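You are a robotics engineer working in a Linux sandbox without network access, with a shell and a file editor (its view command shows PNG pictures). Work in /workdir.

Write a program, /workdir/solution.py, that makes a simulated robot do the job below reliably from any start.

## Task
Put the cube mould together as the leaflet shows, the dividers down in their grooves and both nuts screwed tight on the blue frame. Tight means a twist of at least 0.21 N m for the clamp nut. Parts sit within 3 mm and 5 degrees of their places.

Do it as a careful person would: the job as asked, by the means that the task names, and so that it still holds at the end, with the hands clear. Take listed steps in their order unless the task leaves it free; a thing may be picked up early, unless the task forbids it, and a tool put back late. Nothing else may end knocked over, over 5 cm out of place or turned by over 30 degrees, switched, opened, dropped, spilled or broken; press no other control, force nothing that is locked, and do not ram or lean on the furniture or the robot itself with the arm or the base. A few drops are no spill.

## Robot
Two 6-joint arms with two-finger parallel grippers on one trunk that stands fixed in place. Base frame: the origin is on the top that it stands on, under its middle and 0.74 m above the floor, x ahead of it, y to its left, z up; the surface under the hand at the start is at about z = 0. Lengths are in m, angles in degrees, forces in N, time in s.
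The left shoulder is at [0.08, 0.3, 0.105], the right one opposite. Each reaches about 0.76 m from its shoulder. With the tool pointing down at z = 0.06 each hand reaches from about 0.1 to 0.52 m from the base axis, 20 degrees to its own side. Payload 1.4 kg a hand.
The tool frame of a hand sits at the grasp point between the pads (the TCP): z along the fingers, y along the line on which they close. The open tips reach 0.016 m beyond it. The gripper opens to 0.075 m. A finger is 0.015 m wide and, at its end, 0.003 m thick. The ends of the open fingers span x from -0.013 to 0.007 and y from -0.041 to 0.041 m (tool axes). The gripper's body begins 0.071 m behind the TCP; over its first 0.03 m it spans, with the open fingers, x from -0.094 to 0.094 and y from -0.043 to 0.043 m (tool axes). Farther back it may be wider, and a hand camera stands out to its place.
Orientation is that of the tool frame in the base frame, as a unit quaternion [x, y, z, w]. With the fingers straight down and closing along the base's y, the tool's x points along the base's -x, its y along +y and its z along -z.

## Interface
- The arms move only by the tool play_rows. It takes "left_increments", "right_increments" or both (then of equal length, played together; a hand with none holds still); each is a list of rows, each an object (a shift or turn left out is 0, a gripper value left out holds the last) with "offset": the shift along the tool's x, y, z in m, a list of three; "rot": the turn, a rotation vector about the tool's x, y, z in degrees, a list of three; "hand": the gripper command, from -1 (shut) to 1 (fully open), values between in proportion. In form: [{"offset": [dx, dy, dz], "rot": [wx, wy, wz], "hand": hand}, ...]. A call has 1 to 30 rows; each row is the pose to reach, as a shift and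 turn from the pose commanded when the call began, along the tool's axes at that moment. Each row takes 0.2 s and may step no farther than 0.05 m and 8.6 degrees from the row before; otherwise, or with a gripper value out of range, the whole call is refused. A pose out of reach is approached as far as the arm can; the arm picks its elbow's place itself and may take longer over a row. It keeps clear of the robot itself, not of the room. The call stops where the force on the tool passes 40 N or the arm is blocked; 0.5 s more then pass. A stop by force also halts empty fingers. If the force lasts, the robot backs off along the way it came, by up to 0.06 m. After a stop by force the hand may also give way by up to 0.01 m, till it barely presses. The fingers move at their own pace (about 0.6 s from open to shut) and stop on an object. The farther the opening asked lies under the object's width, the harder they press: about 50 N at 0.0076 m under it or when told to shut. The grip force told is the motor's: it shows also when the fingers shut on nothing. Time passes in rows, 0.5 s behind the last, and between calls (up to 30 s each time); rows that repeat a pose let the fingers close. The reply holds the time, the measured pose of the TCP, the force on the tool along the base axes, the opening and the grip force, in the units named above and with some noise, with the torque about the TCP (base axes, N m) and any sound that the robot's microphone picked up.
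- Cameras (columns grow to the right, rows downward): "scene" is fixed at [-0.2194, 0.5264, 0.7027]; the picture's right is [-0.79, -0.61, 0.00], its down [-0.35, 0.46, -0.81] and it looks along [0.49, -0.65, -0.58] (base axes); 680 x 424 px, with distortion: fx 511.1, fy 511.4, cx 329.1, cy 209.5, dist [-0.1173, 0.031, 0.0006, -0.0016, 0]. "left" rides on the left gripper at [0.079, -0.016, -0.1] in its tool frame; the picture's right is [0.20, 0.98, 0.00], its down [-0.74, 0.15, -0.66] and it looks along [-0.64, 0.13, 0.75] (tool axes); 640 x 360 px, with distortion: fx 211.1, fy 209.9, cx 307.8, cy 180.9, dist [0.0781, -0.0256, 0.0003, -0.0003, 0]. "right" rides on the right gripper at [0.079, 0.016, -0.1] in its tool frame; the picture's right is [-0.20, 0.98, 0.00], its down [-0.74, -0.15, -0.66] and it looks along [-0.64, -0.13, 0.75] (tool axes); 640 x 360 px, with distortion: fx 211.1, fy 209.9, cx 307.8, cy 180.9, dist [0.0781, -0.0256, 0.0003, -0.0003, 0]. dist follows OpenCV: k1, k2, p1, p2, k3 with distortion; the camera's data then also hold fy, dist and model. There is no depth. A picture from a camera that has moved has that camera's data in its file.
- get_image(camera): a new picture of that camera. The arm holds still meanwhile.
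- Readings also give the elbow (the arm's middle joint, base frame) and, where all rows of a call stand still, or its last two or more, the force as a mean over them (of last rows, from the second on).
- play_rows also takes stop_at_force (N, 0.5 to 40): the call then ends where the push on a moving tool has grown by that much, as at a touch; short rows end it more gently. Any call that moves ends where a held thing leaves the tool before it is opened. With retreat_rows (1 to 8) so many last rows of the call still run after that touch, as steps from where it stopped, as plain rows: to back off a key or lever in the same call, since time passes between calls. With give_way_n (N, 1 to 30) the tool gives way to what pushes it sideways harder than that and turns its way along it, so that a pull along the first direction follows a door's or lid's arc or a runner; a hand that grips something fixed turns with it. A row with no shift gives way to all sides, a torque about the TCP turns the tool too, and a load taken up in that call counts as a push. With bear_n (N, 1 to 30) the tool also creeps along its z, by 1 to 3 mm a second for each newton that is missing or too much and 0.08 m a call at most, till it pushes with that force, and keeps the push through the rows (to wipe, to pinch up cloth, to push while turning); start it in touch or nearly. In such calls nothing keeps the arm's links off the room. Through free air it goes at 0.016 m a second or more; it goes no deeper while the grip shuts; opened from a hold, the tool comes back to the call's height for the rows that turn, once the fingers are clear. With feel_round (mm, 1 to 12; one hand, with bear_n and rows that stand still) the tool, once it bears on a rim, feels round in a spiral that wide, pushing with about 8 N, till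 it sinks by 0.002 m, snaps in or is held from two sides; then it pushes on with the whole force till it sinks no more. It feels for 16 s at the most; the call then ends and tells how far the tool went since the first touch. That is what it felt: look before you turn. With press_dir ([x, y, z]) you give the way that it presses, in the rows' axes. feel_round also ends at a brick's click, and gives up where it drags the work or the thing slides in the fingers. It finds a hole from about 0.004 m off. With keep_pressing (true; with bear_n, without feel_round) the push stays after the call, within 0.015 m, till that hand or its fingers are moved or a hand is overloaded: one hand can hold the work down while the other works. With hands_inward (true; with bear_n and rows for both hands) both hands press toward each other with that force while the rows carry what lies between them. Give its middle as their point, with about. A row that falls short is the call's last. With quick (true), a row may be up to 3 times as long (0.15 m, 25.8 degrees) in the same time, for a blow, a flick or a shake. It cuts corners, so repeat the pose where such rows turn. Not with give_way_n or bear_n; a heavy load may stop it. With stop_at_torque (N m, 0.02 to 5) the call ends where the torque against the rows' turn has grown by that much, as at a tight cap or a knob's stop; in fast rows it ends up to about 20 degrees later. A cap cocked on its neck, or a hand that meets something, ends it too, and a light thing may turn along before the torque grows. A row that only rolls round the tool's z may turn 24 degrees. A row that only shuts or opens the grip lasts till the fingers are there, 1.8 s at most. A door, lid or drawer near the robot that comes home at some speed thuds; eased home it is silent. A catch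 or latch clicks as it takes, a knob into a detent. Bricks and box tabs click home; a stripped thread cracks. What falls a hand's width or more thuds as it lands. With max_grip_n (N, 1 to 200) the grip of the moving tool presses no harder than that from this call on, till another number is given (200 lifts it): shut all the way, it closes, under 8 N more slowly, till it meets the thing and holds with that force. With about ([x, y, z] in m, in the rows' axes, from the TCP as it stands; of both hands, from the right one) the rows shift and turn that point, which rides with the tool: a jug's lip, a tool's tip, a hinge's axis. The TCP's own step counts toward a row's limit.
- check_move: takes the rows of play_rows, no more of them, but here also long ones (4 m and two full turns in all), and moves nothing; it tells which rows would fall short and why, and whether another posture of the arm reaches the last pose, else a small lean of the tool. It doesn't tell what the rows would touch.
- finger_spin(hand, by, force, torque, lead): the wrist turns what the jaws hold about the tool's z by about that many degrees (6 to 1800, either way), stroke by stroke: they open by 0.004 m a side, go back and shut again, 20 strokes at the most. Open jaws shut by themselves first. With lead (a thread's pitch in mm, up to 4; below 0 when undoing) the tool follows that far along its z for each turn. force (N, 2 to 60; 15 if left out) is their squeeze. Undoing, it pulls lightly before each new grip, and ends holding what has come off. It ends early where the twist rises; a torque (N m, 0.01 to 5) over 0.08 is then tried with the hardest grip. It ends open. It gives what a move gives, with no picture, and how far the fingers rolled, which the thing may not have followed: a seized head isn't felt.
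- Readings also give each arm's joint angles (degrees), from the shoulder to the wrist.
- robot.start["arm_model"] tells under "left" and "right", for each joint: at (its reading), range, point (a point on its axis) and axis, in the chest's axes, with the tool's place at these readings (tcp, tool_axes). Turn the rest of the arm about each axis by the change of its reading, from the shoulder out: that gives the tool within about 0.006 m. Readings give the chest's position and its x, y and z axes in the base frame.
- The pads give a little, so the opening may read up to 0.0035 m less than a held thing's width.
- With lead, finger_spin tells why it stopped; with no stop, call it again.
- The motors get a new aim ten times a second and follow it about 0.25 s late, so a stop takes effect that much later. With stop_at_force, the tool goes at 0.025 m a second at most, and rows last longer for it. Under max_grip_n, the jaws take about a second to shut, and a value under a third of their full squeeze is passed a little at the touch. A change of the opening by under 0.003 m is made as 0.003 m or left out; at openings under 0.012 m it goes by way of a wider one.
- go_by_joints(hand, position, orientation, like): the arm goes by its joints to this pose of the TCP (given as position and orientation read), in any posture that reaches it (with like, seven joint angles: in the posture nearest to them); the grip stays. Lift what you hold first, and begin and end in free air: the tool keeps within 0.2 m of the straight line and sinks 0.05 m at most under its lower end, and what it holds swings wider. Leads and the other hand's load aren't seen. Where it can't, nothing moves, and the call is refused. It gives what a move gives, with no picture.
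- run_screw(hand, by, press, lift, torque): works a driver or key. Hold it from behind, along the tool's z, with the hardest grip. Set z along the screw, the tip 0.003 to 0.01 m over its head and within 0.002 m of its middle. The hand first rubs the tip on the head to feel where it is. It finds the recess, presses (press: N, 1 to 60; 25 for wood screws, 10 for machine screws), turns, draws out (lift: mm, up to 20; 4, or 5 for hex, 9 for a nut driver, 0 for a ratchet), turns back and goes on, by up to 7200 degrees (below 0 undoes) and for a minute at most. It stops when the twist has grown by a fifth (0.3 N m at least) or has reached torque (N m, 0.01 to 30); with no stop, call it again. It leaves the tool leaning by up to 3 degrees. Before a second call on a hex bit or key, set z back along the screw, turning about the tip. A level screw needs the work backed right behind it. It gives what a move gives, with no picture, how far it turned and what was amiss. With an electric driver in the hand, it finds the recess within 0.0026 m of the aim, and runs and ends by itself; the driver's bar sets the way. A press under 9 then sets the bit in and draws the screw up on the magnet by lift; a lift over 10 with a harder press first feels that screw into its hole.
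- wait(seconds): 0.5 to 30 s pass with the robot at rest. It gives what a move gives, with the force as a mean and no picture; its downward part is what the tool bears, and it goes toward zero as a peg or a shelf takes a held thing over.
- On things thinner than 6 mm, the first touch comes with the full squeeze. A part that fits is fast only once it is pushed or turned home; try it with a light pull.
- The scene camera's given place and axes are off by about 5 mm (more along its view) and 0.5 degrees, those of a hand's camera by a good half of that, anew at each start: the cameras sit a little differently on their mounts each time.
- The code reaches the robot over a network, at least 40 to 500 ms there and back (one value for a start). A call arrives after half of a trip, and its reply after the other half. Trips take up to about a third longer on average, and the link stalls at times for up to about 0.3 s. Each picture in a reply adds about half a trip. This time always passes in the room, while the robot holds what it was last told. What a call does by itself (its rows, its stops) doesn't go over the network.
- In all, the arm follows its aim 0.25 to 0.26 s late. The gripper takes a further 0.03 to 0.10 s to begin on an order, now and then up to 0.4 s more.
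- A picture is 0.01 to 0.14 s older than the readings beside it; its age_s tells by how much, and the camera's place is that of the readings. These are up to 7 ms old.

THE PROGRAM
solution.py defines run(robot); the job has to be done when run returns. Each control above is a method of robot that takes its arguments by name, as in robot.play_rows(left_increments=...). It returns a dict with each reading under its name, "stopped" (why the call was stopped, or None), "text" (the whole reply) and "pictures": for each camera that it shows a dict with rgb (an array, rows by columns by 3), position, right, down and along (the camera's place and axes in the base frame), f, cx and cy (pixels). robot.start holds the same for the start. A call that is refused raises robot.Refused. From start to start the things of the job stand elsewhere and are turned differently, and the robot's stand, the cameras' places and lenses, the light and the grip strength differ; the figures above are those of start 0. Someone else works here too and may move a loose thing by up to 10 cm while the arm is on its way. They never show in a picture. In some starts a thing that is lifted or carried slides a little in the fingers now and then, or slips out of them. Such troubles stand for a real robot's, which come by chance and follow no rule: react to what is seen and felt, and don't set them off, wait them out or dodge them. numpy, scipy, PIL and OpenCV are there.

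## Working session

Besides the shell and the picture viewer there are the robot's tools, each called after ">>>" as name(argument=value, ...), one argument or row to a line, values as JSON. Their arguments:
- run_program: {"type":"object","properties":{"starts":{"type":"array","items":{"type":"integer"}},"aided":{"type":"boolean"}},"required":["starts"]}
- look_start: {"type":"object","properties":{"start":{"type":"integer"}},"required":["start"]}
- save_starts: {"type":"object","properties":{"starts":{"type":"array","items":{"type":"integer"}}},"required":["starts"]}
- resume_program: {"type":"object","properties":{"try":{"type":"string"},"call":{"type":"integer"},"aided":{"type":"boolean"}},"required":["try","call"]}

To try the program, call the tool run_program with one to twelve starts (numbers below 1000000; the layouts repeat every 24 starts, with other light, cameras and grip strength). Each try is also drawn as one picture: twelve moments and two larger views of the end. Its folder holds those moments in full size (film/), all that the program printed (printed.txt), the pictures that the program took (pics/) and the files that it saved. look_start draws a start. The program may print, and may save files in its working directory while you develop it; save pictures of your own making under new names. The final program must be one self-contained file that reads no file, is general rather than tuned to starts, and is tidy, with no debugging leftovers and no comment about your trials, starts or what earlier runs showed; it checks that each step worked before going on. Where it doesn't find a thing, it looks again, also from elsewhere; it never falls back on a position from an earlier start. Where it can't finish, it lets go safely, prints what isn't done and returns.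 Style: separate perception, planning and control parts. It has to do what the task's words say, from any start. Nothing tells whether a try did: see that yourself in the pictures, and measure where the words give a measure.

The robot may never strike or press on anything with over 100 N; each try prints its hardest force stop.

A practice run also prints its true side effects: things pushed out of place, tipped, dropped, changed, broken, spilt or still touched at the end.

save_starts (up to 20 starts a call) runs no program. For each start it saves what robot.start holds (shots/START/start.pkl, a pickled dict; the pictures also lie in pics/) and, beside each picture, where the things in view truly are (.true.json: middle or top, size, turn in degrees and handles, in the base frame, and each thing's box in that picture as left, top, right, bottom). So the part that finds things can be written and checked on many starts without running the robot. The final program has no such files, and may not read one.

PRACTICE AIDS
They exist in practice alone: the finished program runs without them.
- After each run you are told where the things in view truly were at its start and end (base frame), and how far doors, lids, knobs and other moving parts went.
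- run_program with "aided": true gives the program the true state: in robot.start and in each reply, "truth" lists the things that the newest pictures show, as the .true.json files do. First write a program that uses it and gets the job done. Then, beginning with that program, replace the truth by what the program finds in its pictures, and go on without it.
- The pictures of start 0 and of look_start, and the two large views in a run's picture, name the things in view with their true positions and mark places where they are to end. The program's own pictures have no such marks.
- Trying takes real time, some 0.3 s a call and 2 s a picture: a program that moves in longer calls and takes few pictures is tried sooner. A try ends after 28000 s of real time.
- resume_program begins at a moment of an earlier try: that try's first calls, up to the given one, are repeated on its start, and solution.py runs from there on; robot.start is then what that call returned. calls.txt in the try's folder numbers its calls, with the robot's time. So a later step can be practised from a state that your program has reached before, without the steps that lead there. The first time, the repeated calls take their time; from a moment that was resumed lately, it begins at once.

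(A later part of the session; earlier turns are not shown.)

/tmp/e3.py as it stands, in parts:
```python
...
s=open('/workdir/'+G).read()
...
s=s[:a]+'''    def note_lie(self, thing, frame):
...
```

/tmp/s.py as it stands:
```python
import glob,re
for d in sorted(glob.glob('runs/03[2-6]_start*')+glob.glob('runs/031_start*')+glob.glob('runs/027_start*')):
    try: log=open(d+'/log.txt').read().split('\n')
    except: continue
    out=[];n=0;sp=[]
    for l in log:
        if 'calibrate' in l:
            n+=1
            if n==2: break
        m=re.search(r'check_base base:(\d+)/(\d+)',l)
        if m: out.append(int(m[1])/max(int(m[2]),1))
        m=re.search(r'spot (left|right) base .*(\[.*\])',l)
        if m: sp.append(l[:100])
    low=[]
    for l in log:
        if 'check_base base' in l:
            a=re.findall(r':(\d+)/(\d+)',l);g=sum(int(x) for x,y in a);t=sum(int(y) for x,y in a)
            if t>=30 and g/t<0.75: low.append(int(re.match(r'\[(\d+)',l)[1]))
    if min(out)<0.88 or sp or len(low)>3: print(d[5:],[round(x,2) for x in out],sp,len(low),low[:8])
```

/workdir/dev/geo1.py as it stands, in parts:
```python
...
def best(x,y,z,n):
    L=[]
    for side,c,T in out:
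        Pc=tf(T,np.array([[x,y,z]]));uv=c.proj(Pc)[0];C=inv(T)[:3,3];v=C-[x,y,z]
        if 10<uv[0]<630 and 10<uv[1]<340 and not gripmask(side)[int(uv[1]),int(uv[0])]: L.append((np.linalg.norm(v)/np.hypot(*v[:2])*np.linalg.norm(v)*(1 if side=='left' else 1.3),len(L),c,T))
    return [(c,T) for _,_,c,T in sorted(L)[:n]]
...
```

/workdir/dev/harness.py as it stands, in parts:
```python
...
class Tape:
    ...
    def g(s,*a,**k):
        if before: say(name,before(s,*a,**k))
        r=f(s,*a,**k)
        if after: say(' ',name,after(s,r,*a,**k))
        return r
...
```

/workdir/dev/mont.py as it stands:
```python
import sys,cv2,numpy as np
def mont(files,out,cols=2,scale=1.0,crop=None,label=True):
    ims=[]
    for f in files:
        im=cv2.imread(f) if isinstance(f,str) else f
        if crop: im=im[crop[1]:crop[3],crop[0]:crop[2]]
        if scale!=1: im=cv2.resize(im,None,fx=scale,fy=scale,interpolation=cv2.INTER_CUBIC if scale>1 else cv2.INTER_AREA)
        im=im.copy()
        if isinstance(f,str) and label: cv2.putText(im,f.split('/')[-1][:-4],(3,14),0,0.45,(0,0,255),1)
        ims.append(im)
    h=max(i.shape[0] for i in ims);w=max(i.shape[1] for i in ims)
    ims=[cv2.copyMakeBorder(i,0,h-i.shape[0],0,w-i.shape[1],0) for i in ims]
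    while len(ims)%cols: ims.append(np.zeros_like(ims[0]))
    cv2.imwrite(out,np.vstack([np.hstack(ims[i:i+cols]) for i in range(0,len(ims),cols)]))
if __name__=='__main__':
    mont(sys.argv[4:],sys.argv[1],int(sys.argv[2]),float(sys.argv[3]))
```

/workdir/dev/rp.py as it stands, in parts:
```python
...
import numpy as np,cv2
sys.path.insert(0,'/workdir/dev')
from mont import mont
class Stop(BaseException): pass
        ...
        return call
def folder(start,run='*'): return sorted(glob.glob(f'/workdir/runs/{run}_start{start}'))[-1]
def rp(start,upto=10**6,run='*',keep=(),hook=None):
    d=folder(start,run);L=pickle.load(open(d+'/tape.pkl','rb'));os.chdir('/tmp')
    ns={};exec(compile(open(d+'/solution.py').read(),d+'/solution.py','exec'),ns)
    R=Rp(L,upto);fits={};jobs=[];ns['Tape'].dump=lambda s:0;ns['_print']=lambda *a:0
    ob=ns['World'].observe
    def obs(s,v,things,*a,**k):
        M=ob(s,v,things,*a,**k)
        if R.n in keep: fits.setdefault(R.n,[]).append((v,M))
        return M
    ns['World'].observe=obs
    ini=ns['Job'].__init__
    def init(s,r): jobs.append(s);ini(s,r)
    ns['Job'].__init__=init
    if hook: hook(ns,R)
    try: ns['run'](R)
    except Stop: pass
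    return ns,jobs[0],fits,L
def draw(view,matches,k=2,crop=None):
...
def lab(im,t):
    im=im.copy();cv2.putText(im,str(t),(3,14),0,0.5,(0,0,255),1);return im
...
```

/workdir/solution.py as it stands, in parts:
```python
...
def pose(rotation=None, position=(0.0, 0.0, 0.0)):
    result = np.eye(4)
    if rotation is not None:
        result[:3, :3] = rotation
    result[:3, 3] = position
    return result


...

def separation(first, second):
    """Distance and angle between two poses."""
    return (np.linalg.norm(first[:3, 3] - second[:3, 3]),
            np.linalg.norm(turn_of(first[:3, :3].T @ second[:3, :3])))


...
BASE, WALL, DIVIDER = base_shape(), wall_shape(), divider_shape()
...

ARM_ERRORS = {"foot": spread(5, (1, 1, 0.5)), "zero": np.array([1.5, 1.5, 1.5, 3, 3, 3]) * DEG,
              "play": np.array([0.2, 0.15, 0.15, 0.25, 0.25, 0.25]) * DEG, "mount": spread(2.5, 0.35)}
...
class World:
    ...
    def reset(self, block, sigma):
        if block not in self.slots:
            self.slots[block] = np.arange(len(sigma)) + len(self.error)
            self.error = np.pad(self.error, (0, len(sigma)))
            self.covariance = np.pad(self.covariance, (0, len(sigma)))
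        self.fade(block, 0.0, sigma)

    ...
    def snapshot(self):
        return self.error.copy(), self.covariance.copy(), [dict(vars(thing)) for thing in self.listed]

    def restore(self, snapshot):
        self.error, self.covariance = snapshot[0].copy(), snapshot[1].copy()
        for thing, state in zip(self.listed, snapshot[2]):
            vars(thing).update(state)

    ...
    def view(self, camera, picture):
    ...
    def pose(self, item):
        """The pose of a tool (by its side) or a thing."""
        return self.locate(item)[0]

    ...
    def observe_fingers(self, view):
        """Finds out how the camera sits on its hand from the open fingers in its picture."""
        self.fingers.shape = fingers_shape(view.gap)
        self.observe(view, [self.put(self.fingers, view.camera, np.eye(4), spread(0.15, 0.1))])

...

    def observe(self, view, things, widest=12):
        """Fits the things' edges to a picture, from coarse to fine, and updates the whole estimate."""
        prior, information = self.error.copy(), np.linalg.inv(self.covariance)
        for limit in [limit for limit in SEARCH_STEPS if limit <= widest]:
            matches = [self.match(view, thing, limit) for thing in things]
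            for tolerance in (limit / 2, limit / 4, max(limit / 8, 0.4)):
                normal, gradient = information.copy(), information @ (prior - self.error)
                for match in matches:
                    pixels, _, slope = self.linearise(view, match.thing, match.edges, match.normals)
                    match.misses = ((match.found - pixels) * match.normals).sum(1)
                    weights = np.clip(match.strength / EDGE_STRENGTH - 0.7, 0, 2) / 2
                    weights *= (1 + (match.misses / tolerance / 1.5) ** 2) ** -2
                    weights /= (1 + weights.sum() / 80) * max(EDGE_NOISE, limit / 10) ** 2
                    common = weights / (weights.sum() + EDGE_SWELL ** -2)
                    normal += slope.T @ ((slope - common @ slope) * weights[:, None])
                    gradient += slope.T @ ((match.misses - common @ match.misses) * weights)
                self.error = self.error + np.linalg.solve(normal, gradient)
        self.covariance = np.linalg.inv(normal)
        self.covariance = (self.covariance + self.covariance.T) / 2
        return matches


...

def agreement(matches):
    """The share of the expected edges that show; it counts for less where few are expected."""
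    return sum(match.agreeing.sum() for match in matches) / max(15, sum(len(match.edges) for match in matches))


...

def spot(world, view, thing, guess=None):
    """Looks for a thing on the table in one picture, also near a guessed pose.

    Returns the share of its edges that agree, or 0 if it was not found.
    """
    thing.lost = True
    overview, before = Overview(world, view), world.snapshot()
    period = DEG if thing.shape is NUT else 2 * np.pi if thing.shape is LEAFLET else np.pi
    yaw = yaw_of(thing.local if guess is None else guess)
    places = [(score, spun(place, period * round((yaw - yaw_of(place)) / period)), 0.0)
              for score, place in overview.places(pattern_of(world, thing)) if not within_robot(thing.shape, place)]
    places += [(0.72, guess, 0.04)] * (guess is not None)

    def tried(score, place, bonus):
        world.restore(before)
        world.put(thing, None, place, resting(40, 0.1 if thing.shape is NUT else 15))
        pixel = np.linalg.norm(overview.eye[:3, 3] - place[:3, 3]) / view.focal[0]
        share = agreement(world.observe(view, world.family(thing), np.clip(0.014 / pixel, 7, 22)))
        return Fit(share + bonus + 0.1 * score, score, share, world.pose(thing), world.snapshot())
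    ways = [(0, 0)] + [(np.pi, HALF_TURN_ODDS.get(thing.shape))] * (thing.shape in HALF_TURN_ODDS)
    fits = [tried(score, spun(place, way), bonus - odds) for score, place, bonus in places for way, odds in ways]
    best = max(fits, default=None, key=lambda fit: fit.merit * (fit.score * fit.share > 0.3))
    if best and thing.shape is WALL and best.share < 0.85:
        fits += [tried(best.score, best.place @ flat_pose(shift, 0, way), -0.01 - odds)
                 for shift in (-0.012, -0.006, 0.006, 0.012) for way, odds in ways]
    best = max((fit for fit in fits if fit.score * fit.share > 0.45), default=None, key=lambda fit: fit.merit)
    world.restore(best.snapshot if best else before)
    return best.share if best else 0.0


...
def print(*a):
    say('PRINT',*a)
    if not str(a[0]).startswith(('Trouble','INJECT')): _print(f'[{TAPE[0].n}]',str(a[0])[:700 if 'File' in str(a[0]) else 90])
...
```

```bash
cd /workdir; sed -i 's/if min(out)<0.88/if min(out or [1])<0.88/' /tmp/s.py; python3 /tmp/s.py | cut -c1-260
```

```text
027_start145 [1.0, 1.0, 1.0, 0.85, 1.0, 0.95, 1.0, 1.0] [] 0 []
027_start148 [1.0, 1.0, 1.0, 1.0, 0.52, 1.0, 0.21, 0.99] ['[20]   spot right base (0.237,-0.092,-0.000,160)  [  8.8 -12.7   0.    0.    0.    3.3]', '[24]   spot right base (0.236,-0.096,-0.000,157)  [ 0.5 -0.5 -0.  -0.   0.   0.6]'] 2 [20, 24]
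027_start152 [0.99, 0.99, 0.83, 0.99, 0.8, 0.65, 1.0, 0.59] ['[45]   spot right base (0.269,0.114,-0.000,161)  [-23.5  -7.6  -0.    0.   -0.    0.7]'] 6 [40, 45, 368, 395, 421, 503]
027_start153 [1.0, 1.0, 0.99, 1.0, 0.68, 0.99, 1.0, 1.0] ['[20]   spot right base (0.247,-0.032,0.000,-99)  [ -9.1 -14.    0.    0.1  -0.  178. ]'] 1 [20]
027_start154 [1.0, 1.0, 0.98, 0.91, 0.3, 1.0, 1.0, 0.97] ['[26]   spot right base (0.289,-0.057,-0.000,72)  [ 2.3  5.8 -0.  -0.   0.  -0.1]'] 1 [26]
031_start170 [1.0, 1.0, 0.94, 0.96, 1.0, 0.93, 1.0, 1.0] ['[23]   spot right base (0.399,0.224,0.000,22)  [-0.9  1.3  0.  -0.   0.   0.2]'] 1 [458]
031_start172 [0.99, 1.0, 1.0, 0.97, 0.42, 1.0, 1.0] [] 1 [20]
031_start175 [0.99, 1.0, 0.99, 0.99, 0.99, 1.0, 0.99, 0.99] [] 4 [336, 413, 503, 563]
031_start176 [1.0, 0.96, 1.0, 1.0, 0.84, 0.58, 0.95, 1.0] ['[20]   spot right base (0.249,0.108,-0.000,162)  [-9.2 -0.3  0.   0.  -0.   2.8]', '[22]   spot right base (0.248,0.106,0.000,161)  [ 1.1  2.   0.   0.   0.  -1.3]'] 1 [22]
031_start177 [0.99, 1.0, 1.0, 1.0, 0.7, 1.0, 1.0, 1.0] ['[20]   spot right base (0.246,-0.024,-0.000,81)  [  2.8 -16.4  -0.    0.   -0.   -1.9]'] 3 [20, 48, 79]
031_start179 [1.0, 1.0, 1.0, 0.99, 1.0, 1.0, 1.0, 0.99] [] 7 [337, 364, 423, 448, 449, 458, 475]
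032_start180 [1.0, 1.0, 1.0, 0.99, 1.0, 1.0, 0.88, 0.92] [] 1 [95]
032_start181 [1.0, 1.0, 1.0, 0.99, 0.99, 0.99, 0.99, 1.0] [] 9 [308, 311, 314, 320, 320, 335, 361, 387]
032_start184 [0.99, 1.0, 0.99, 1.0, 0.97, 1.0, 1.0, 1.0] [] 7 [266, 403, 430, 455, 472, 478, 532]
032_start185 [1.0, 1.0, 1.0, 0.98, 0.99, 0.67, 1.0] ['[22]   spot right base (0.233,-0.124,-0.000,-19)  [-1.6 -5.   0.   0.  -0.  -0. ]'] 1 [22]
032_start187 [1.0, 1.0, 1.0, 0.99, 0.99, 1.0, 1.0, 0.96] [] 4 [506, 534, 561, 580]
032_start189 [0.98, 1.0, 1.0, 1.0, 1.0, 0.93, 0.17, 0.99] ['[24]   spot right base (0.292,-0.210,0.000,-8)  [ 9.  -4.4  0.   0.   0.   1.9]'] 2 [24, 447]
032_start191 [0.98, 1.0, 0.99, 1.0, 1.0, 1.0, 0.99, 0.99] [] 9 [358, 361, 394, 430, 483, 511, 537, 558]
034_start193 [0.99, 1.0, 0.87, 1.0, 1.0, 0.99, 1.0, 1.0] [] 0 []
034_start194 [1.0, 0.99, 0.96, 1.0, 0.79, 0.53, 1.0, 0.91] [] 2 [27, 84]
034_start197 [0.99, 0.99, 0.88, 0.95, 1.0, 0.97, 1.0, 0.95] [] 0 []
034_start199 [0.98, 1.0, 1.0, 1.0, 1.0, 1.0, 0.99, 0.99] [] 4 [328, 405, 494, 547]
034_start200 [1.0, 1.0, 1.0, 0.92, 0.94, 0.44, 1.0, 0.63] ['[25]   spot right base (0.242,0.116,0.000,-22)  [-0.4  2.5  0.  -0.   0.  -1.3]', '[27]   spot right base (0.239,0.112,0.000,-22)  [ 1.6 -1.2  0.  -0.  -0.  -0.4]', '[31]   spot right base (0.243,0.11
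034_start201 [0.99, 1.0, 1.0, 1.0, 0.69, 1.0, 1.0, 1.0] ['[21]   spot right base (0.245,-0.024,-0.000,80)  [-0.3 -7.1 -0.  -0.  -0.  -2.8]'] 2 [21, 421]
035_start204 [1.0, 0.96, 1.0, 1.0, 1.0, 0.85, 0.99, 0.55] [] 2 [26, 538]
035_start206 [1.0, 1.0, 1.0, 1.0, 0.97, 0.99, 1.0, 0.91] [] 4 [426, 465, 536, 592]
035_start208 [0.99, 1.0, 0.99, 1.0, 1.0, 0.99, 1.0, 0.98] [] 5 [353, 489, 516, 542, 561]
035_start209 [1.0, 0.99, 1.0, 0.99, 0.71, 0.56, 0.35, 0.99] ['[20]   spot right base (0.262,-0.148,-0.000,-16)  [35.8 -9.1  0.  -0.   0.   3.1]', '[24]   spot right base (0.249,-0.125,0.000,-19)  [ 4.   5.4  0.  -0.  -0.  -1.1]'] 3 [20, 22, 24]
035_start210 [0.98, 1.0, 1.0, 1.0, 0.99, 1.0, 0.99, 0.99] [] 4 [397, 424, 449, 466]
035_start211 [1.0, 1.0, 0.99, 1.0, 1.0, 1.0, 0.98, 0.95] [] 4 [465, 492, 519, 536]
035_start215 [1.0, 1.0, 1.0, 0.99, 0.99, 0.99, 1.0, 1.0] [] 4 [527, 603, 713, 770]
036_start144104 [0.99, 0.94, 1.0, 0.99, 0.81, 0.61, 0.99, 1.0] ['[20]   spot right base (0.248,0.117,0.000,-18)  [ 4.2  0.8  0.  -0.  -0.   1.7]', '[22]   spot right base (0.249,0.117,-0.000,-21)  [ 2.1  0.8 -0.   0.   0.  -2.7]'] 2 [22, 546]
036_start192156 [0.98, 0.98, 1.0, 1.0, 1.0, 0.93, 0.99, 0.7] ['[27]   spot right base (0.298,-0.293,-0.000,-35)  [ 1.2 -0.5  0.   0.   0.   0.1]'] 1 [27]
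036_start216182 [1.0, 0.94, 1.0, 1.0, 1.0, 0.99, 0.99, 0.94] [] 7 [139, 447, 473, 498, 518, 628, 683]
036_start240208 [0.99, 1.0, 1.0, 0.99, 1.0, 1.0, 0.99, 0.98] [] 6 [313, 345, 491, 509, 515, 569]
036_start264234 [0.99, 1.0, 1.0, 1.0, 0.99, 1.0, 1.0, 0.98] [] 4 [405, 432, 457, 474]
036_start72026 [0.99, 1.0, 0.95, 0.93, 0.84, 0.33, 0.45, 0.91] ['[23]   spot right base (0.402,0.223,-0.000,22)  [ 0.4  2.4 -0.   0.  -0.   0.1]', '[25]   spot right base (0.406,0.222,-0.000,22)  [ 3.  -2.7 -0.   0.  -0.  -0.3]'] 3 [23, 25, 580]
036_start96052 [1.0, 1.0, 0.98, 1.0, 0.67, 0.95, 0.88, 0.85] ['[20]   spot right base (0.215,-0.108,0.000,-22)  [-26.4 -16.5   0.    0.   -0.    0.8]'] 30 [20, 90, 148, 150, 155, 167, 170, 181]
```

```bash
cd /workdir; export OMP_NUM_THREADS=1; cat > /tmp/a.py <<'E'
import sys,time,copy,inspect,textwrap;sys.path.insert(0,'/workdir/dev')
from rp import *
def one(d):
    run,st=os.path.basename(d).split('_start');st=int(st);out=[];S={}
    def hook(ns,R):
        W=ns['World'];src=open(d+'/solution.py').read()
        a=src.index('    def observe(self, view, things, widest=12):');b=src.index('        return matches\n',a)
        code=textwrap.dedent(src[a:b]+'        return matches\n').replace('def observe(self, view, things, widest=12)','def observe2(self, view, things, widest=12, start=0)').replace("    for limit in [","    self.error = self.error + start\n    for limit in [")
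        exec(code,ns);W.observe2=ns['observe2']
        cal=ns['Scout'].calibrate;cb=ns['Scout'].check_base;rng=np.random.default_rng(0)
        def calibrate(s,side):
            if 'w' not in S: S['w']=s.world.snapshot()
            S['on']=True;cal(s,side);S['on']=False
            if side=='right': raise Stop()
        def check_base(s,view,others=(),widest=12):
            if not S.get('on'): return cb(s,view,others,widest)
            w=s.world;keep=w.snapshot()
            # second estimate: same play reset as the first
            e,c,th=S['w'];w.restore((e,c,keep[2]));vars(s.base).update(th[w.listed.index(s.base)])
            w.reset((view.camera,'play'),ns['ARM_ERRORS']['play'])
            before=w.snapshot();best=(-1,None,0)
            for k in range(16):
                w.restore(before)
                start=np.linalg.cholesky(w.covariance)@rng.standard_normal(len(w.error))*(k>0)
                sh=ns['agreement'](w.observe2(view,[s.base],widest,start))
                if sh>best[0]: best=(sh,w.snapshot(),k)
                if sh>0.93: break
            w.restore(best[1]);w.observe_fingers(view);S['w']=w.snapshot()
            w.restore(keep);r=cb(s,view,others,widest)
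            a=w.snapshot();old=ns['agreement'](w.observe(view,[s.base],2));w.restore(a)
            out.append(f'{old:.2f}>{best[0]:.2f}'+(f'({best[2]})' if best[2] else ''))
            return r
        ns['Scout'].calibrate=calibrate;ns['Scout'].check_base=check_base
    rp(st,100,run,hook=hook)
    print(run,st,' '.join(out),flush=True)
for a in sys.argv[1:]:
    for d in glob.glob('/workdir/runs/'+a): one(d)
E
(python3 /tmp/a.py 036_start96052 036_start72026 036_start144104 036_start192156 035_start209 035_start204 034_start201 034_start200 > /tmp/o1 2>&1 &
python3 /tmp/a.py 034_start194 032_start185 032_start189 031_start176 031_start177 031_start172 027_start152 027_start148 > /tmp/o2 2>&1 ; wait); cat /tmp/o1 /tmp/o2
```

```text
036 96052 1.00>1.00 1.00>1.00 0.98>0.98 1.00>1.00 0.68>0.31(4) 0.99>0.94 0.96>0.99 0.85>0.87
036 72026 0.99>0.99 1.00>1.00 0.95>0.95 0.93>0.93 0.87>0.85(11) 0.90>0.38(9) 0.94>0.94(4) 0.91>0.91
036 144104 0.99>0.99 0.96>0.95 1.00>1.00 1.00>0.99 0.95>0.72(8) 0.95>0.38(3) 0.99>0.75(11) 1.00>0.98
036 192156 0.99>0.98 0.99>0.98 1.00>1.00 1.00>1.00 1.00>1.00 0.93>0.93 0.99>0.99 0.69>0.70
035 209 1.00>1.00 0.99>0.99 1.00>1.00 0.99>0.99 0.73>0.74(4) 0.75>0.73(8) 0.90>0.68(3) 0.99>0.99
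035 204 1.00>1.00 0.96>0.96 1.00>1.00 1.00>1.00 1.00>1.00 0.85>0.85(3) 0.99>0.99 0.66>0.61(12)
034 201 0.99>0.99 1.00>1.00 1.00>1.00 1.00>1.00 0.94>0.68(5) 1.00>0.84(15) 1.00>1.00 0.99>0.98
034 200 1.00>1.00 1.00>1.00 1.00>1.00 0.93>0.93 0.68>0.50(2) 0.69>0.46(5) 1.00>0.98 0.64>0.58(5)
034 194 1.00>1.00 0.99>0.99 0.96>0.96 1.00>1.00 0.88>0.80(8) 0.00>0.44(6) 1.00>1.00 0.91>0.88
032 185 1.00>1.00 1.00>1.00 1.00>1.00 0.98>0.98 0.99>0.99 0.68>0.68(3) 0.00>0.43(5) 1.00>1.00
032 189 0.98>0.98 1.00>1.00 1.00>1.00 1.00>1.00 1.00>1.00 0.93>0.93 0.63>0.31(10) 0.99>1.00
031 176 1.00>1.00 0.97>0.96 1.00>1.00 1.00>1.00 0.84>0.57(2) 0.94>0.55(6) 0.96>0.43(2) 1.00>0.40(2)
031 177 0.99>0.99 1.00>1.00 1.00>1.00 1.00>1.00 0.98>0.64(11) 1.00>0.62(10) 1.00>0.70(3) 1.00>0.66(3)
031 172 0.99>0.99 1.00>1.00 1.00>1.00 0.99>1.00 0.70>0.68(5) 1.00>1.00 1.00>1.00 0.00>0.78(13)
027 152 0.99>0.99 0.99>0.99 0.84>0.83(8) 0.99>0.99 0.81>0.80 0.00>0.42(4) 1.00>0.99 0.72>0.77(2)
027 148 1.00>1.00 1.00>1.00 1.00>1.00 1.00>1.00 0.99>0.59(14) 1.00>1.00 0.96>0.47(2) 0.99>0.44
```

```bash
cd /workdir; export OMP_NUM_THREADS=1; cat > /tmp/a.py <<'E'
import sys,time,copy,inspect,textwrap;sys.path.insert(0,'/workdir/dev')
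from rp import *
def one(d):
    run,st=os.path.basename(d).split('_start');st=int(st);out=[];cnt=[0]
    def hook(ns,R):
        src=open(d+'/solution.py').read()
        a=src.index('def spot(world, view, thing, guess=None):');b=src.index('    return best.share if best else 0.0\n',a)
        code=(src[a:b]+'    return best.share if best else 0.0\n').replace('def spot(','def spot2(').replace('thing.shape is WALL and best.share','thing.shape in (WALL, BASE) and best.share')
        exec(code,ns);sp=ns['spot']
        def spot(w,v,t,guess=None):
            if t.shape is not ns['BASE']: return sp(w,v,t,guess)
            b=w.snapshot();s2=ns['spot2'](w,v,t,guess);p2=w.pose(t);w.restore(b)
            s=sp(w,v,t,guess);p=w.pose(t);cnt[0]+=1
            sh=ns['separation'](p,p2)
            if bool(s)!=bool(s2) or (s and sh[0]>0.0015): out.append(f'[{R.n}]{v.camera[0]} {s:.2f}>{s2:.2f} {sh[0]*1000:.0f}mm')
            return s
        ns['spot']=spot
    try: rp(st,10**6,run,hook=hook)
    except Exception as e: out.append(repr(e))
    print(run,st,cnt[0],' '.join(out),flush=True)
for a in sys.argv[1:]:
    for d in sorted(glob.glob('/workdir/runs/'+a)): one(d)
E
(python3 /tmp/a.py '036_start*' '032_start*' > /tmp/o1 2>&1 &
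python3 /tmp/a.py '035_start*' '034_start*' > /tmp/o2 2>&1 ; wait); cat /tmp/o1 /tmp/o2
```

```text
Still running in the background as job /tmp/bash_jobs.1000/d82c5304f7fb (pid 14581).
```

```bash
cat /tmp/o1 /tmp/o2; sed -n 420,739p /workdir/src/g_job.py
```

```text
036 120078 1 
036 144104 4 
036 168130 4 
036 192156 3 
036 216182 9 
036 240208 8 
036 264234 5 
036 288260 4 
036 312286 1 
036 48000 4 
035 204 3 
035 205 1 
035 206 5 
035 207 5 
035 208 6 
035 209 4 [22]r 0.00>0.75 6mm
035 210 5 
035 211 7 
035 212 2 
035 213 6 [24]r 0.00>0.54 7mm
035 214 1 
        world, root, before, was = self.world, thing.root, self.world.snapshot(), self.world.pose(thing.root)
        if root is self.base:
            world.loosen(thing, spread(1, 2))
            if refuted(self.check_base(view, [thing])):
                self.lose(thing)
            return
        if not thing.fallen:
            spot(world, view, root, was)
        elif mean_sign([Sight(world, view, thing, thing.shape.ground_point(was))], was) < -0.2:
            self.lose(thing)
        if root.lost:
            place = root.shape.ground_point(was)
            if np.linalg.norm(place - self.unconfirmed.get(root, np.inf)) < MOVED:
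                world.restore(before)
            self.unconfirmed[root] = place

    def close_on(self, arm, thing, grasp, tool):
        """Shuts a hand that is meant to be at this tool pose. Tells whether it now holds the thing."""
        arm.grip(0)
        if abs(arm.gap - grasp.pinch.width) > (4 if thing.fallen else 2.5) * MM:
            arm.grip(grasp.pinch.opening)
            return False
        miss = inverse(tool) @ arm.tool
        sliding = np.r_[miss[:3, 3], turn_of(miss)] * (1, 0, 1, 0, 1, 0)
        self.world.put(thing, arm.side, inverse(grasp.tool @ nudge(sliding)), GRIPPED).pinch = grasp.pinch
        return True

    def hand_over(self, handover):
        """Passes a thing from one hand to the other in the air."""
        world, thing, taking = self.world, handover.thing, handover.taking
        giver, taker = self.arms[handover.giving.side], self.arms[taking.side]

        def tool():
            return world.pose(thing) @ taking.tool
        if not giver.load:
            self.take_up(thing, handover.giving, np.eye(4))
        self.bring(giver.side, giver.tool_for(handover.frame))
        giver.settle([giver.tool_for(handover.frame)], 2 * MM, 2)
        taker.go_to(drawn_back(tool(), STAND_OFF), taking.pinch.opening)
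        for share in (1, 0.5):
            taker.settle([drawn_back(tool(), share * STAND_OFF)], 2 * MM, 1)
            fit_load(world, taker.look(), thing, IN_HAND)
        taker.settle([tool()], 1.5 * MM, 2)
        taken = self.close_on(taker, thing, taking, tool())
        if taken:
            taker.sag[:3], held = giver.sag[:3], taker.tool
            taker.trace([held])
            giver.relax()
            giver.grip(handover.giving.pinch.release)
        free = giver if taken else taker
        free.trace([drawn_back(free.tool, share * STAND_OFF) for share in (0.5, 0.9)])
        if not taken:
            raise Trouble(f"the {thing.shape.name} was not taken over")

    def check_load(self, arm, sigma):
        """Looks how the thing lies in the hand, and where the base is. Tells whether the thing could be made out."""
        view, was = arm.look(), self.world.pose(self.base)
        if not fit_load(self.world, view, arm.load, sigma):
            return False
        self.check_base(view, widest=22)
        if separation(self.world.pose(self.base), was)[0] > MOVED or self.base.lost:
            raise Trouble("the mould base is not where it was")
        return True

    def set_down(self, arm, frame):
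        """Sets the thing in the hand down on the table."""
        world, thing = self.world, arm.load
        self.bring(arm.side, arm.tool_for(raised(frame, LIFT)))
        if not thing.fallen:
            self.check_load(arm, IN_HAND)
        arm.settle([arm.tool_for(raised(frame, 0.012))], 1.2 * MM, 3)
        self.press_down(arm, frame)
        self.let_go(arm, None, frame, resting(3, 3))
        if thing.fallen or thing.shape is DIVIDER:
            self.lose(thing)
        elif not spot(world, arm.look(), thing, frame):
            raise Trouble(f"the {thing.shape.name} did not stay where it was set down")

    def press_down(self, arm, frame):
        """Lowers the thing in the hand until it rests at this pose, with a light push."""
        arm.trace([arm.tool_for(raised(frame, -0.0045 - max(arm.sag[2], 0)))], 0.004)

    def let_go(self, arm, parent, local, sigma):
        thing = arm.load
        arm.relax()
        arm.grip(thing.pinch.release)
        self.world.put(thing, parent, local, sigma)
        arm.rise(LIFT)

    def put_in(self, arm, place):
        """Brings the thing in the hand to its place on the base, lets go and checks that it sits there."""
        world, thing = self.world, arm.load

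        def local():
            return self.groove_pose(place) if thing.shape is DIVIDER else place.local

        def goal(height=0.0):
            return raised(world.pose(self.base) @ local(), height)
        lead_in = self.lead_into_grooves if thing.shape is DIVIDER else self.lead_over_pegs
        for attempt in range(4):
            if attempt == 2 or world.doubt(self.base, arm.side) > 1.5 * MM:
                self.check_base(self.view_of(self.outline(self.base), [arm.side], (0.16, 0.3)) or arm.look())
            if attempt != 1:
                self.bring(arm.side, arm.tool_for(goal(place.approach)))
            entered = self.check_load(arm, IN_HAND) and lead_in(arm, place, goal, attempt)
            if entered and self.push_home(arm, place, goal):
                break
            arm.settle([arm.tool_for(goal(place.approach))], 2 * MM, 1, 0.005)
        else:
            self.unload(arm)
            raise Trouble(f"the {thing.shape.name} does not go into its place")
        thing.fallen = False
        self.let_go(arm, self.base, local(), UNSETTLED)
        world.loosen(self.base, resting(0.3, 0.2) * SIDEWAYS)
        view = arm.look()
        if not self.sits(thing, view):
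            view = self.view_of(self.outline(thing), (arm.side, other_side(arm.side)), (0.13, 0.22))
            if not view or not self.sits(thing, view):
                self.check_base(view or arm.look(), [thing])
                raise Trouble(f"the {thing.shape.name} does not sit in its place")
        world.put(thing, self.base, thing.local, SETTLED)
        self.check_base(view)
        place.thing = thing

    def sits(self, thing, view):
        """Whether a picture shows a thing level and at the height that it should have."""
        before = self.world.snapshot()
        matches = self.check_base(view, [thing])
        miss = self.world.value(thing)
        self.world.restore(before)
        return not refuted(matches) and -4 * MM < miss[2] < 2.5 * MM and np.linalg.norm(miss[3:5]) < 3 * DEG

    def groove_pose(self, place):
        """The pose of a divider between the grooves as the walls really stand."""
        walls = [self.world.local_pose(wall.thing) for wall in self.steps[0]]
        left, right = (apply(wall, (place.local[0, 3] * np.sign(wall[0, 0]), -GROOVE_DEPTH, WALL_HEIGHT))
                       for wall in walls)
        return flat_pose(*(left + right)[:2] / 2, np.arctan2(right[0] - left[0], left[1] - right[1]), PLATE)

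    def depths(self, arm, feet, level):
        """How far these points of the thing in the hand are below a level."""
        return level - apply(self.world.pose(arm.load), feet)[:, 2]

    def work_in(self, arm, entry, feet, level, sway, sizes=(0, 1, 1.3, 1.6, 2, 2.4)):
        """Bears lightly toward the entry pose and sways wider and wider, until the feet are below the level."""
        phases = np.arange(1, 17) * np.pi / 4
        for count, size in enumerate(sizes):
            waves = np.c_[np.sin(phases), np.cos(phases) * (-1) ** count, np.sin(1.5 * phases)]
            frames = [displaced(entry, np.r_[turn(Z * yaw_of(entry)) @ (x, y, 0), 0, 0, yaw])
                      for x, y, yaw in waves * sway * (MM, MM, DEG) * size if size]
            arm.trace([arm.tool_for(frame) for frame in frames + [entry]], 0.004 if size else 0.002)
            if self.depths(arm, feet, level).min() > 0:
                return True
            arm.allow_for_miss(arm.tool_for(entry), 0.6 * SIDEWAYS)
        return False

    def lead_over_pegs(self, arm, place, goal, attempt):
        """Gets the holes of a wall, the frame or a nut over their pins or studs."""
        arm.settle([arm.tool_for(goal(place.guided + 0.005))])
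        self.check_load(arm, IN_HAND / 3)
        arm.settle([arm.tool_for(goal(place.guided + 0.004))], 1.2 * MM, 2)
        return self.work_in(arm, goal(place.guided - 0.008), place.feet, goal(place.guided - 0.0025)[2, 3], place.sway,
                            (0, 1, 1.3, 1.6, 2, 2.4)[attempt > 0:])

    def lead_into_grooves(self, arm, place, goal, attempt):
        """Gets one lower corner of a divider into its groove, and then the other."""
        def tilted(sign, outward, height, tilt):
            motion = np.r_[0, sign * outward, WALL_HEIGHT + height, -sign * tilt * DEG, 0, 0]
            return goal() @ nudge(motion, sign * place.feet[0])

        def cost(sign):
            tools = [arm.tool_for(tilted(sign, 0, height, 12)) for height in (0.008, -0.008)]
            reach = reach_cost(self.world, arm.side, tools)
            space = Space(self.world, arm.side, arm.gap, [arm.load])
            return reach + (crowding_cost(space, tools) if reach < np.inf else 0)
        signs = sorted((1, -1), key=cost)
        sign = signs[attempt % 2 if cost(signs[1]) < np.inf else 0]
        arm.settle([arm.tool_for(tilted(sign, -0.0015, 0.005, 12))])
        self.check_load(arm, IN_HAND / 3)
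        arm.settle([arm.tool_for(tilted(sign, -0.0015, 0.004, 12))], 1.2 * MM, 2)
        corner = sign * place.feet[0]
        if not self.work_in(arm, tilted(sign, -0.0015, -0.007, 12), [corner], WALL_TOP - 0.002, (2, 0, 0)):
            return False
        arm.trace([arm.tool_for(tilted(sign, 0.0005, -0.008, 11)), arm.tool_for(tilted(sign, 0.001, -0.009, 6))], 0.003)
        if not self.work_in(arm, tilted(sign, 0.001, -0.0125, 4), place.feet, WALL_TOP - 0.002, place.sway):
            return False
        arm.trace([arm.tool_for(goal(WALL_HEIGHT - 0.018))], 0.003)
        return True

    def push_home(self, arm, place, goal):
        """Makes sure that the thing in the hand is in its guides, and lowers it bit by bit all the way."""
        seen = self.check_load(arm, IN_HAND * (0.2, 1, 0.5, 1, 1, 1))
        if not seen or self.depths(arm, place.feet, goal(place.guided)[2, 3]).min() < 1.5 * MM:
            return False
        middle = [place.feet.mean(0)]
        while (height := -self.depths(arm, middle, goal()[2, 3])[0]) > 0.006:
            level = goal(height - 0.003)[2, 3]
            if not self.work_in(arm, goal(height - 0.01), middle, level, place.sway, (0, 0.6, 1, 1.4)):
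                return False
        self.press_down(arm, goal())
        return True

    def clamp(self, nuts):
        """Screws the nuts down. Neither is tightened before both are near the frame, or it would tip the frame."""
        for nut, gap in zip(nuts, (0.6 * MM, 0.1 * MM)):
            self.persist(lambda: self.run_down(nut, gap), 4)
        for nut in nuts * 2:
            self.persist(lambda: self.tighten(nut), 4)

    def seat_of(self, nut):
        return self.world.pose(self.base) @ flat_pose(nut.local[0, 3], 0, 0, FRAME_TOP)

    def reach_for(self, nut):
        """Brings an open hand round a nut on its stud. Returns the arm and the tool poses of its stroke."""
        world = self.world
        side, stroke = plan_strokes(world, nut, self.seat_of(nut), STROKE_STEP)
        if side is None:
            raise Trouble("no way was found to turn a nut")
        arm = self.arms[side]
        if np.linalg.norm(arm.tool[:3, 3] - self.seat_of(nut)[:3, 3]) > 0.032:
            entry = stroke[stroke_entry(world, side, self.seat_of(nut), stroke)]
            self.leave_nuts()
            self.bring(side, raised(self.seat_of(nut) @ entry, 0.03), NUT_PINCH.release)
            if refuted(self.check_base(arm.look(), [nut])):
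                raise Trouble("a nut is not on its stud")
            arm.settle([raised(self.seat_of(nut) @ entry, 0.026)], 2 * MM, 1)
            arm.settle([self.seat_of(nut) @ entry], 1.5 * MM, 2)
        return arm, stroke

    def leave_nuts(self):
        for arm in self.arms.values():
            if arm.tool[2, 3] < FRAME_TOP + 0.035:
                arm.rise(0.03)

    def regrip(self, arm, nut, stroke):
        """Turns the open hand back to the start of its stroke and grips the nut. Returns the stroke's true poses."""
        tools = [self.seat_of(nut) @ tool for tool in stroke]
        here = np.argmin([separation(tool, arm.tool)[1] for tool in tools])
        arm.settle(tools[here:0:-1] + tools[:1], 1.8 * MM, 2, ROW_SHIFT)
        arm.grip(0)
        if abs(arm.gap - NUT_PINCH.width) > 2.5 * MM:
            raise Trouble("a nut was not gripped")
        return tools

    def run_down(self, nut, gap):
        """Turns a nut until it is this far above the frame. Tells whether a look bears that out."""
        world = self.world
        arm, stroke = self.reach_for(nut)
        for count in itertools.count():
            turns = (nut.local[2, 3] - FRAME_TOP - gap) / THREAD_PITCH
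            steps = min(int(turns * 2 * np.pi / STROKE_STEP), len(stroke) - 1)
            if steps < 5:
                break
            arm.trace(self.regrip(arm, nut, stroke)[:steps + 1], ROW_SHIFT)
            nut.local = raised(nut.local, -steps * STROKE_STEP * THREAD_PITCH / (2 * np.pi))
            arm.grip(NUT_PINCH.release)
            if count % 3 == 0:
                self.check_base(arm.look(), [nut])
        before = world.snapshot()
        world.loosen(nut, spread((0, 0, 3), 0))
        self.check_base(arm.look(), [nut])
        height = world.local_pose(nut)[2, 3]
        world.restore(before)
        if height > nut.local[2, 3] + 2 * MM:
            nut.local = raised(nut.local, height - nut.local[2, 3] - MM)
            return False
        return True

    def tighten(self, nut):
        """Turns a nut on until the fingers slip on it. Tells whether the twist was well beyond tight."""
        arm, stroke = self.reach_for(nut)
        resisted = nut in self.twists
        for _ in range(int(3 * np.pi / STROKE_STEP / len(stroke)) + 1):
            tools, twists = self.regrip(arm, nut, stroke), []
            index = 0
            while index < len(tools) - 1 and len(twists) < 16:
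                ahead = tools[index + 1:index + (2 if resisted else 9)]
                arm.trace(ahead, ROW_SHIFT)
                index += len(ahead)
                resisted = resisted or arm.moment[2] > 0.16
                twists += [arm.moment[2]] * bool(resisted)
            arm.play(line(arm.aim, displaced(arm.measured, arm.sag), 0.006))
            arm.grip(NUT_PINCH.release)
            if len(twists) > 1 and sorted(twists)[-2] > TIGHT + 0.09:
                self.twists[nut] = sorted(twists)[-2]
                return True
        return False

    def finish(self):
        """Puts down what is in a hand, takes the hands clear and says what is not done."""
        for arm in self.arms.values():
            with contextlib.suppress(Trouble):
                if arm.load:
                    self.unload(arm)
        with contextlib.suppress(Trouble):
            self.leave_nuts()
        for side in SIDES:
            with contextlib.suppress(Trouble):
                self.park(side)
        undone = [f"a {place.shape.name} is not in its place"
                  for places in self.steps for place in places if not place.thing]
        undone += ["a nut is not tight" for place in self.steps[-1] if place.thing and place.thing not in self.twists]
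        print("Not done: " + "; ".join(undone) if undone else "The mould is assembled.")

    def unload(self, arm):
        """Sets the thing in the hand down on a free spot, upright unless it has fallen."""
        planner = Planner(self.world, arm.load)
        lies = [UPRIGHT] + [ROLLED, ROLLED_BACK, PITCHED, UPSIDE_DOWN] * arm.load.fallen
        transfer = next(filter(None, map(planner.set_aside, lies)), None)
        if transfer:
            self.set_down(self.hold(transfer), transfer.goal.local)


def run(robot):
    job = Job(robot)
    try:
        job.work()
    except (Failure, Trouble, robot.Refused) as reason:
        print(f"Giving up: {reason}")
    job.finish()
```

```bash
cat /tmp/o1 /tmp/o2; pgrep -af a.py
```

```text
036 120078 1 
036 144104 4 
036 168130 4 
036 192156 3 
036 216182 9 
036 240208 8 
036 264234 5 
036 288260 4 
036 312286 1 
036 48000 4 
036 72026 7 
036 96052 34 [148]r 0.00>0.94 16mm [150]r 0.63>0.90 13mm [155]r 0.00>0.91 14mm [167]r 0.64>0.91 13mm [170]r 0.65>0.93 11mm [181]r 0.65>0.93 13mm [183]r 0.64>0.90 13mm [187]r 0.00>0.91 13mm [200]r 0.63>0.89 10mm [205]r 0.65>0.92 12mm [219]r 0.00>0.87 16mm [228]r 0.63>0.92 13mm [230]r 0.65>0.91 11mm [234]r 0.67>0.87 12mm [245]r 0.65>0.90 12mm [250]r 0.67>0.92 12mm [263]r 0.64>0.85 14mm [265]r 0.64>0.91 11mm [269]r 0.67>0.90 12mm [282]r 0.71>0.90 4mm [286]r 0.67>0.93 12mm [299]r 0.00>0.86 13mm [340]r 0.68>0.94 11mm [344]r 0.68>0.93 8mm [350]r 0.70>0.88 11mm [361]r 0.69>0.96 12mm [364]r 0.68>0.97 15mm [373]r 0.68>0.86 12mm
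032 180 2 
032 181 12 
032 182 1 
032 183 3 
032 184 9 
032 185 4 
032 186 3 
032 187 5 
032 188 4 
035 204 3 
035 205 1 
035 206 5 
035 207 5 
035 208 6 
035 209 4 [22]r 0.00>0.75 6mm
035 210 5 
035 211 7 
035 212 2 
035 213 6 [24]r 0.00>0.54 7mm
035 214 1 
035 215 6 
034 192 3 
034 193 3 
034 194 4 [23]r 0.00>0.67 19mm
034 195 2 
034 196 1 
034 197 1 
034 198 1 
034 199 5 
034 200 15 
```

```bash
cd /workdir; export OMP_NUM_THREADS=1; pkill -f /tmp/a.py; tail -n 8 /tmp/o1 /tmp/o2; cat > /tmp/b.py <<'E'
import sys;sys.path.insert(0,'/workdir/dev')
from rp import *
ims=[]
for run,st in [('035',209),('034',200),('034',194),('032',185),('032',189),('036',144104)]:
    got=[]
    def hook(ns,R):
        cal=ns['Scout'].calibrate;cb=ns['Scout'].check_base;S={}
        def calibrate(s,side):
            S['on']=side=='right';cal(s,side)
            if side=='right': raise Stop()
        def check_base(s,view,others=(),widest=12):
            if S.get('on'):
                w=s.world;b=w.snapshot();M=w.observe(view,[s.base],widest);first=ns['agreement'](M)
                if first<0.75:
                    a=w.snapshot();w.restore(b)
                    if ns['spot'](w,view,s.base,w.pose(s.base)): M=w.observe(view,[s.base],2)
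                got.append((ns['agreement'](M),lab(draw(view,M,1),f'{st} {R.n} {first:.2f} {ns["agreement"](M):.2f}')));w.restore(b)
            return cb(s,view,others,widest)
        ns['Scout'].calibrate=calibrate;ns['Scout'].check_base=check_base
    rp(st,100,run,hook=hook)
    print(st,[round(g[0],2) for g in got])
    ims+=[g[1] for g in got if g[0]<0.86][:2]
mont(ims[:10],'/workdir/pics/m.png',2)
E
python3 /tmp/b.py
```

```text
==> /tmp/o1 <==
032 181 12 
032 182 1 
032 183 3 
032 184 9 
032 185 4 
032 186 3 
032 187 5 
032 188 4 

==> /tmp/o2 <==
034 194 4 [23]r 0.00>0.67 19mm
034 195 2 
034 196 1 
034 197 1 
034 198 1 
034 199 5 
034 200 15 
034 201 3 
209 [np.float64(0.72), np.float64(0.74), np.float64(0.9), np.float64(0.99)]
200 [np.float64(0.94), np.float64(0.69), np.float64(1.0), np.float64(0.64)]
194 [np.float64(0.79), np.float64(0.4), np.float64(1.0), np.float64(0.91)]
185 [np.float64(0.99), np.float64(0.67), np.float64(0.38), np.float64(1.0)]
189 [np.float64(1.0), np.float64(0.93), np.float64(0.63), np.float64(0.99)]
144104 [np.float64(0.95), np.float64(0.95), np.float64(0.99), np.float64(1.0)]
```

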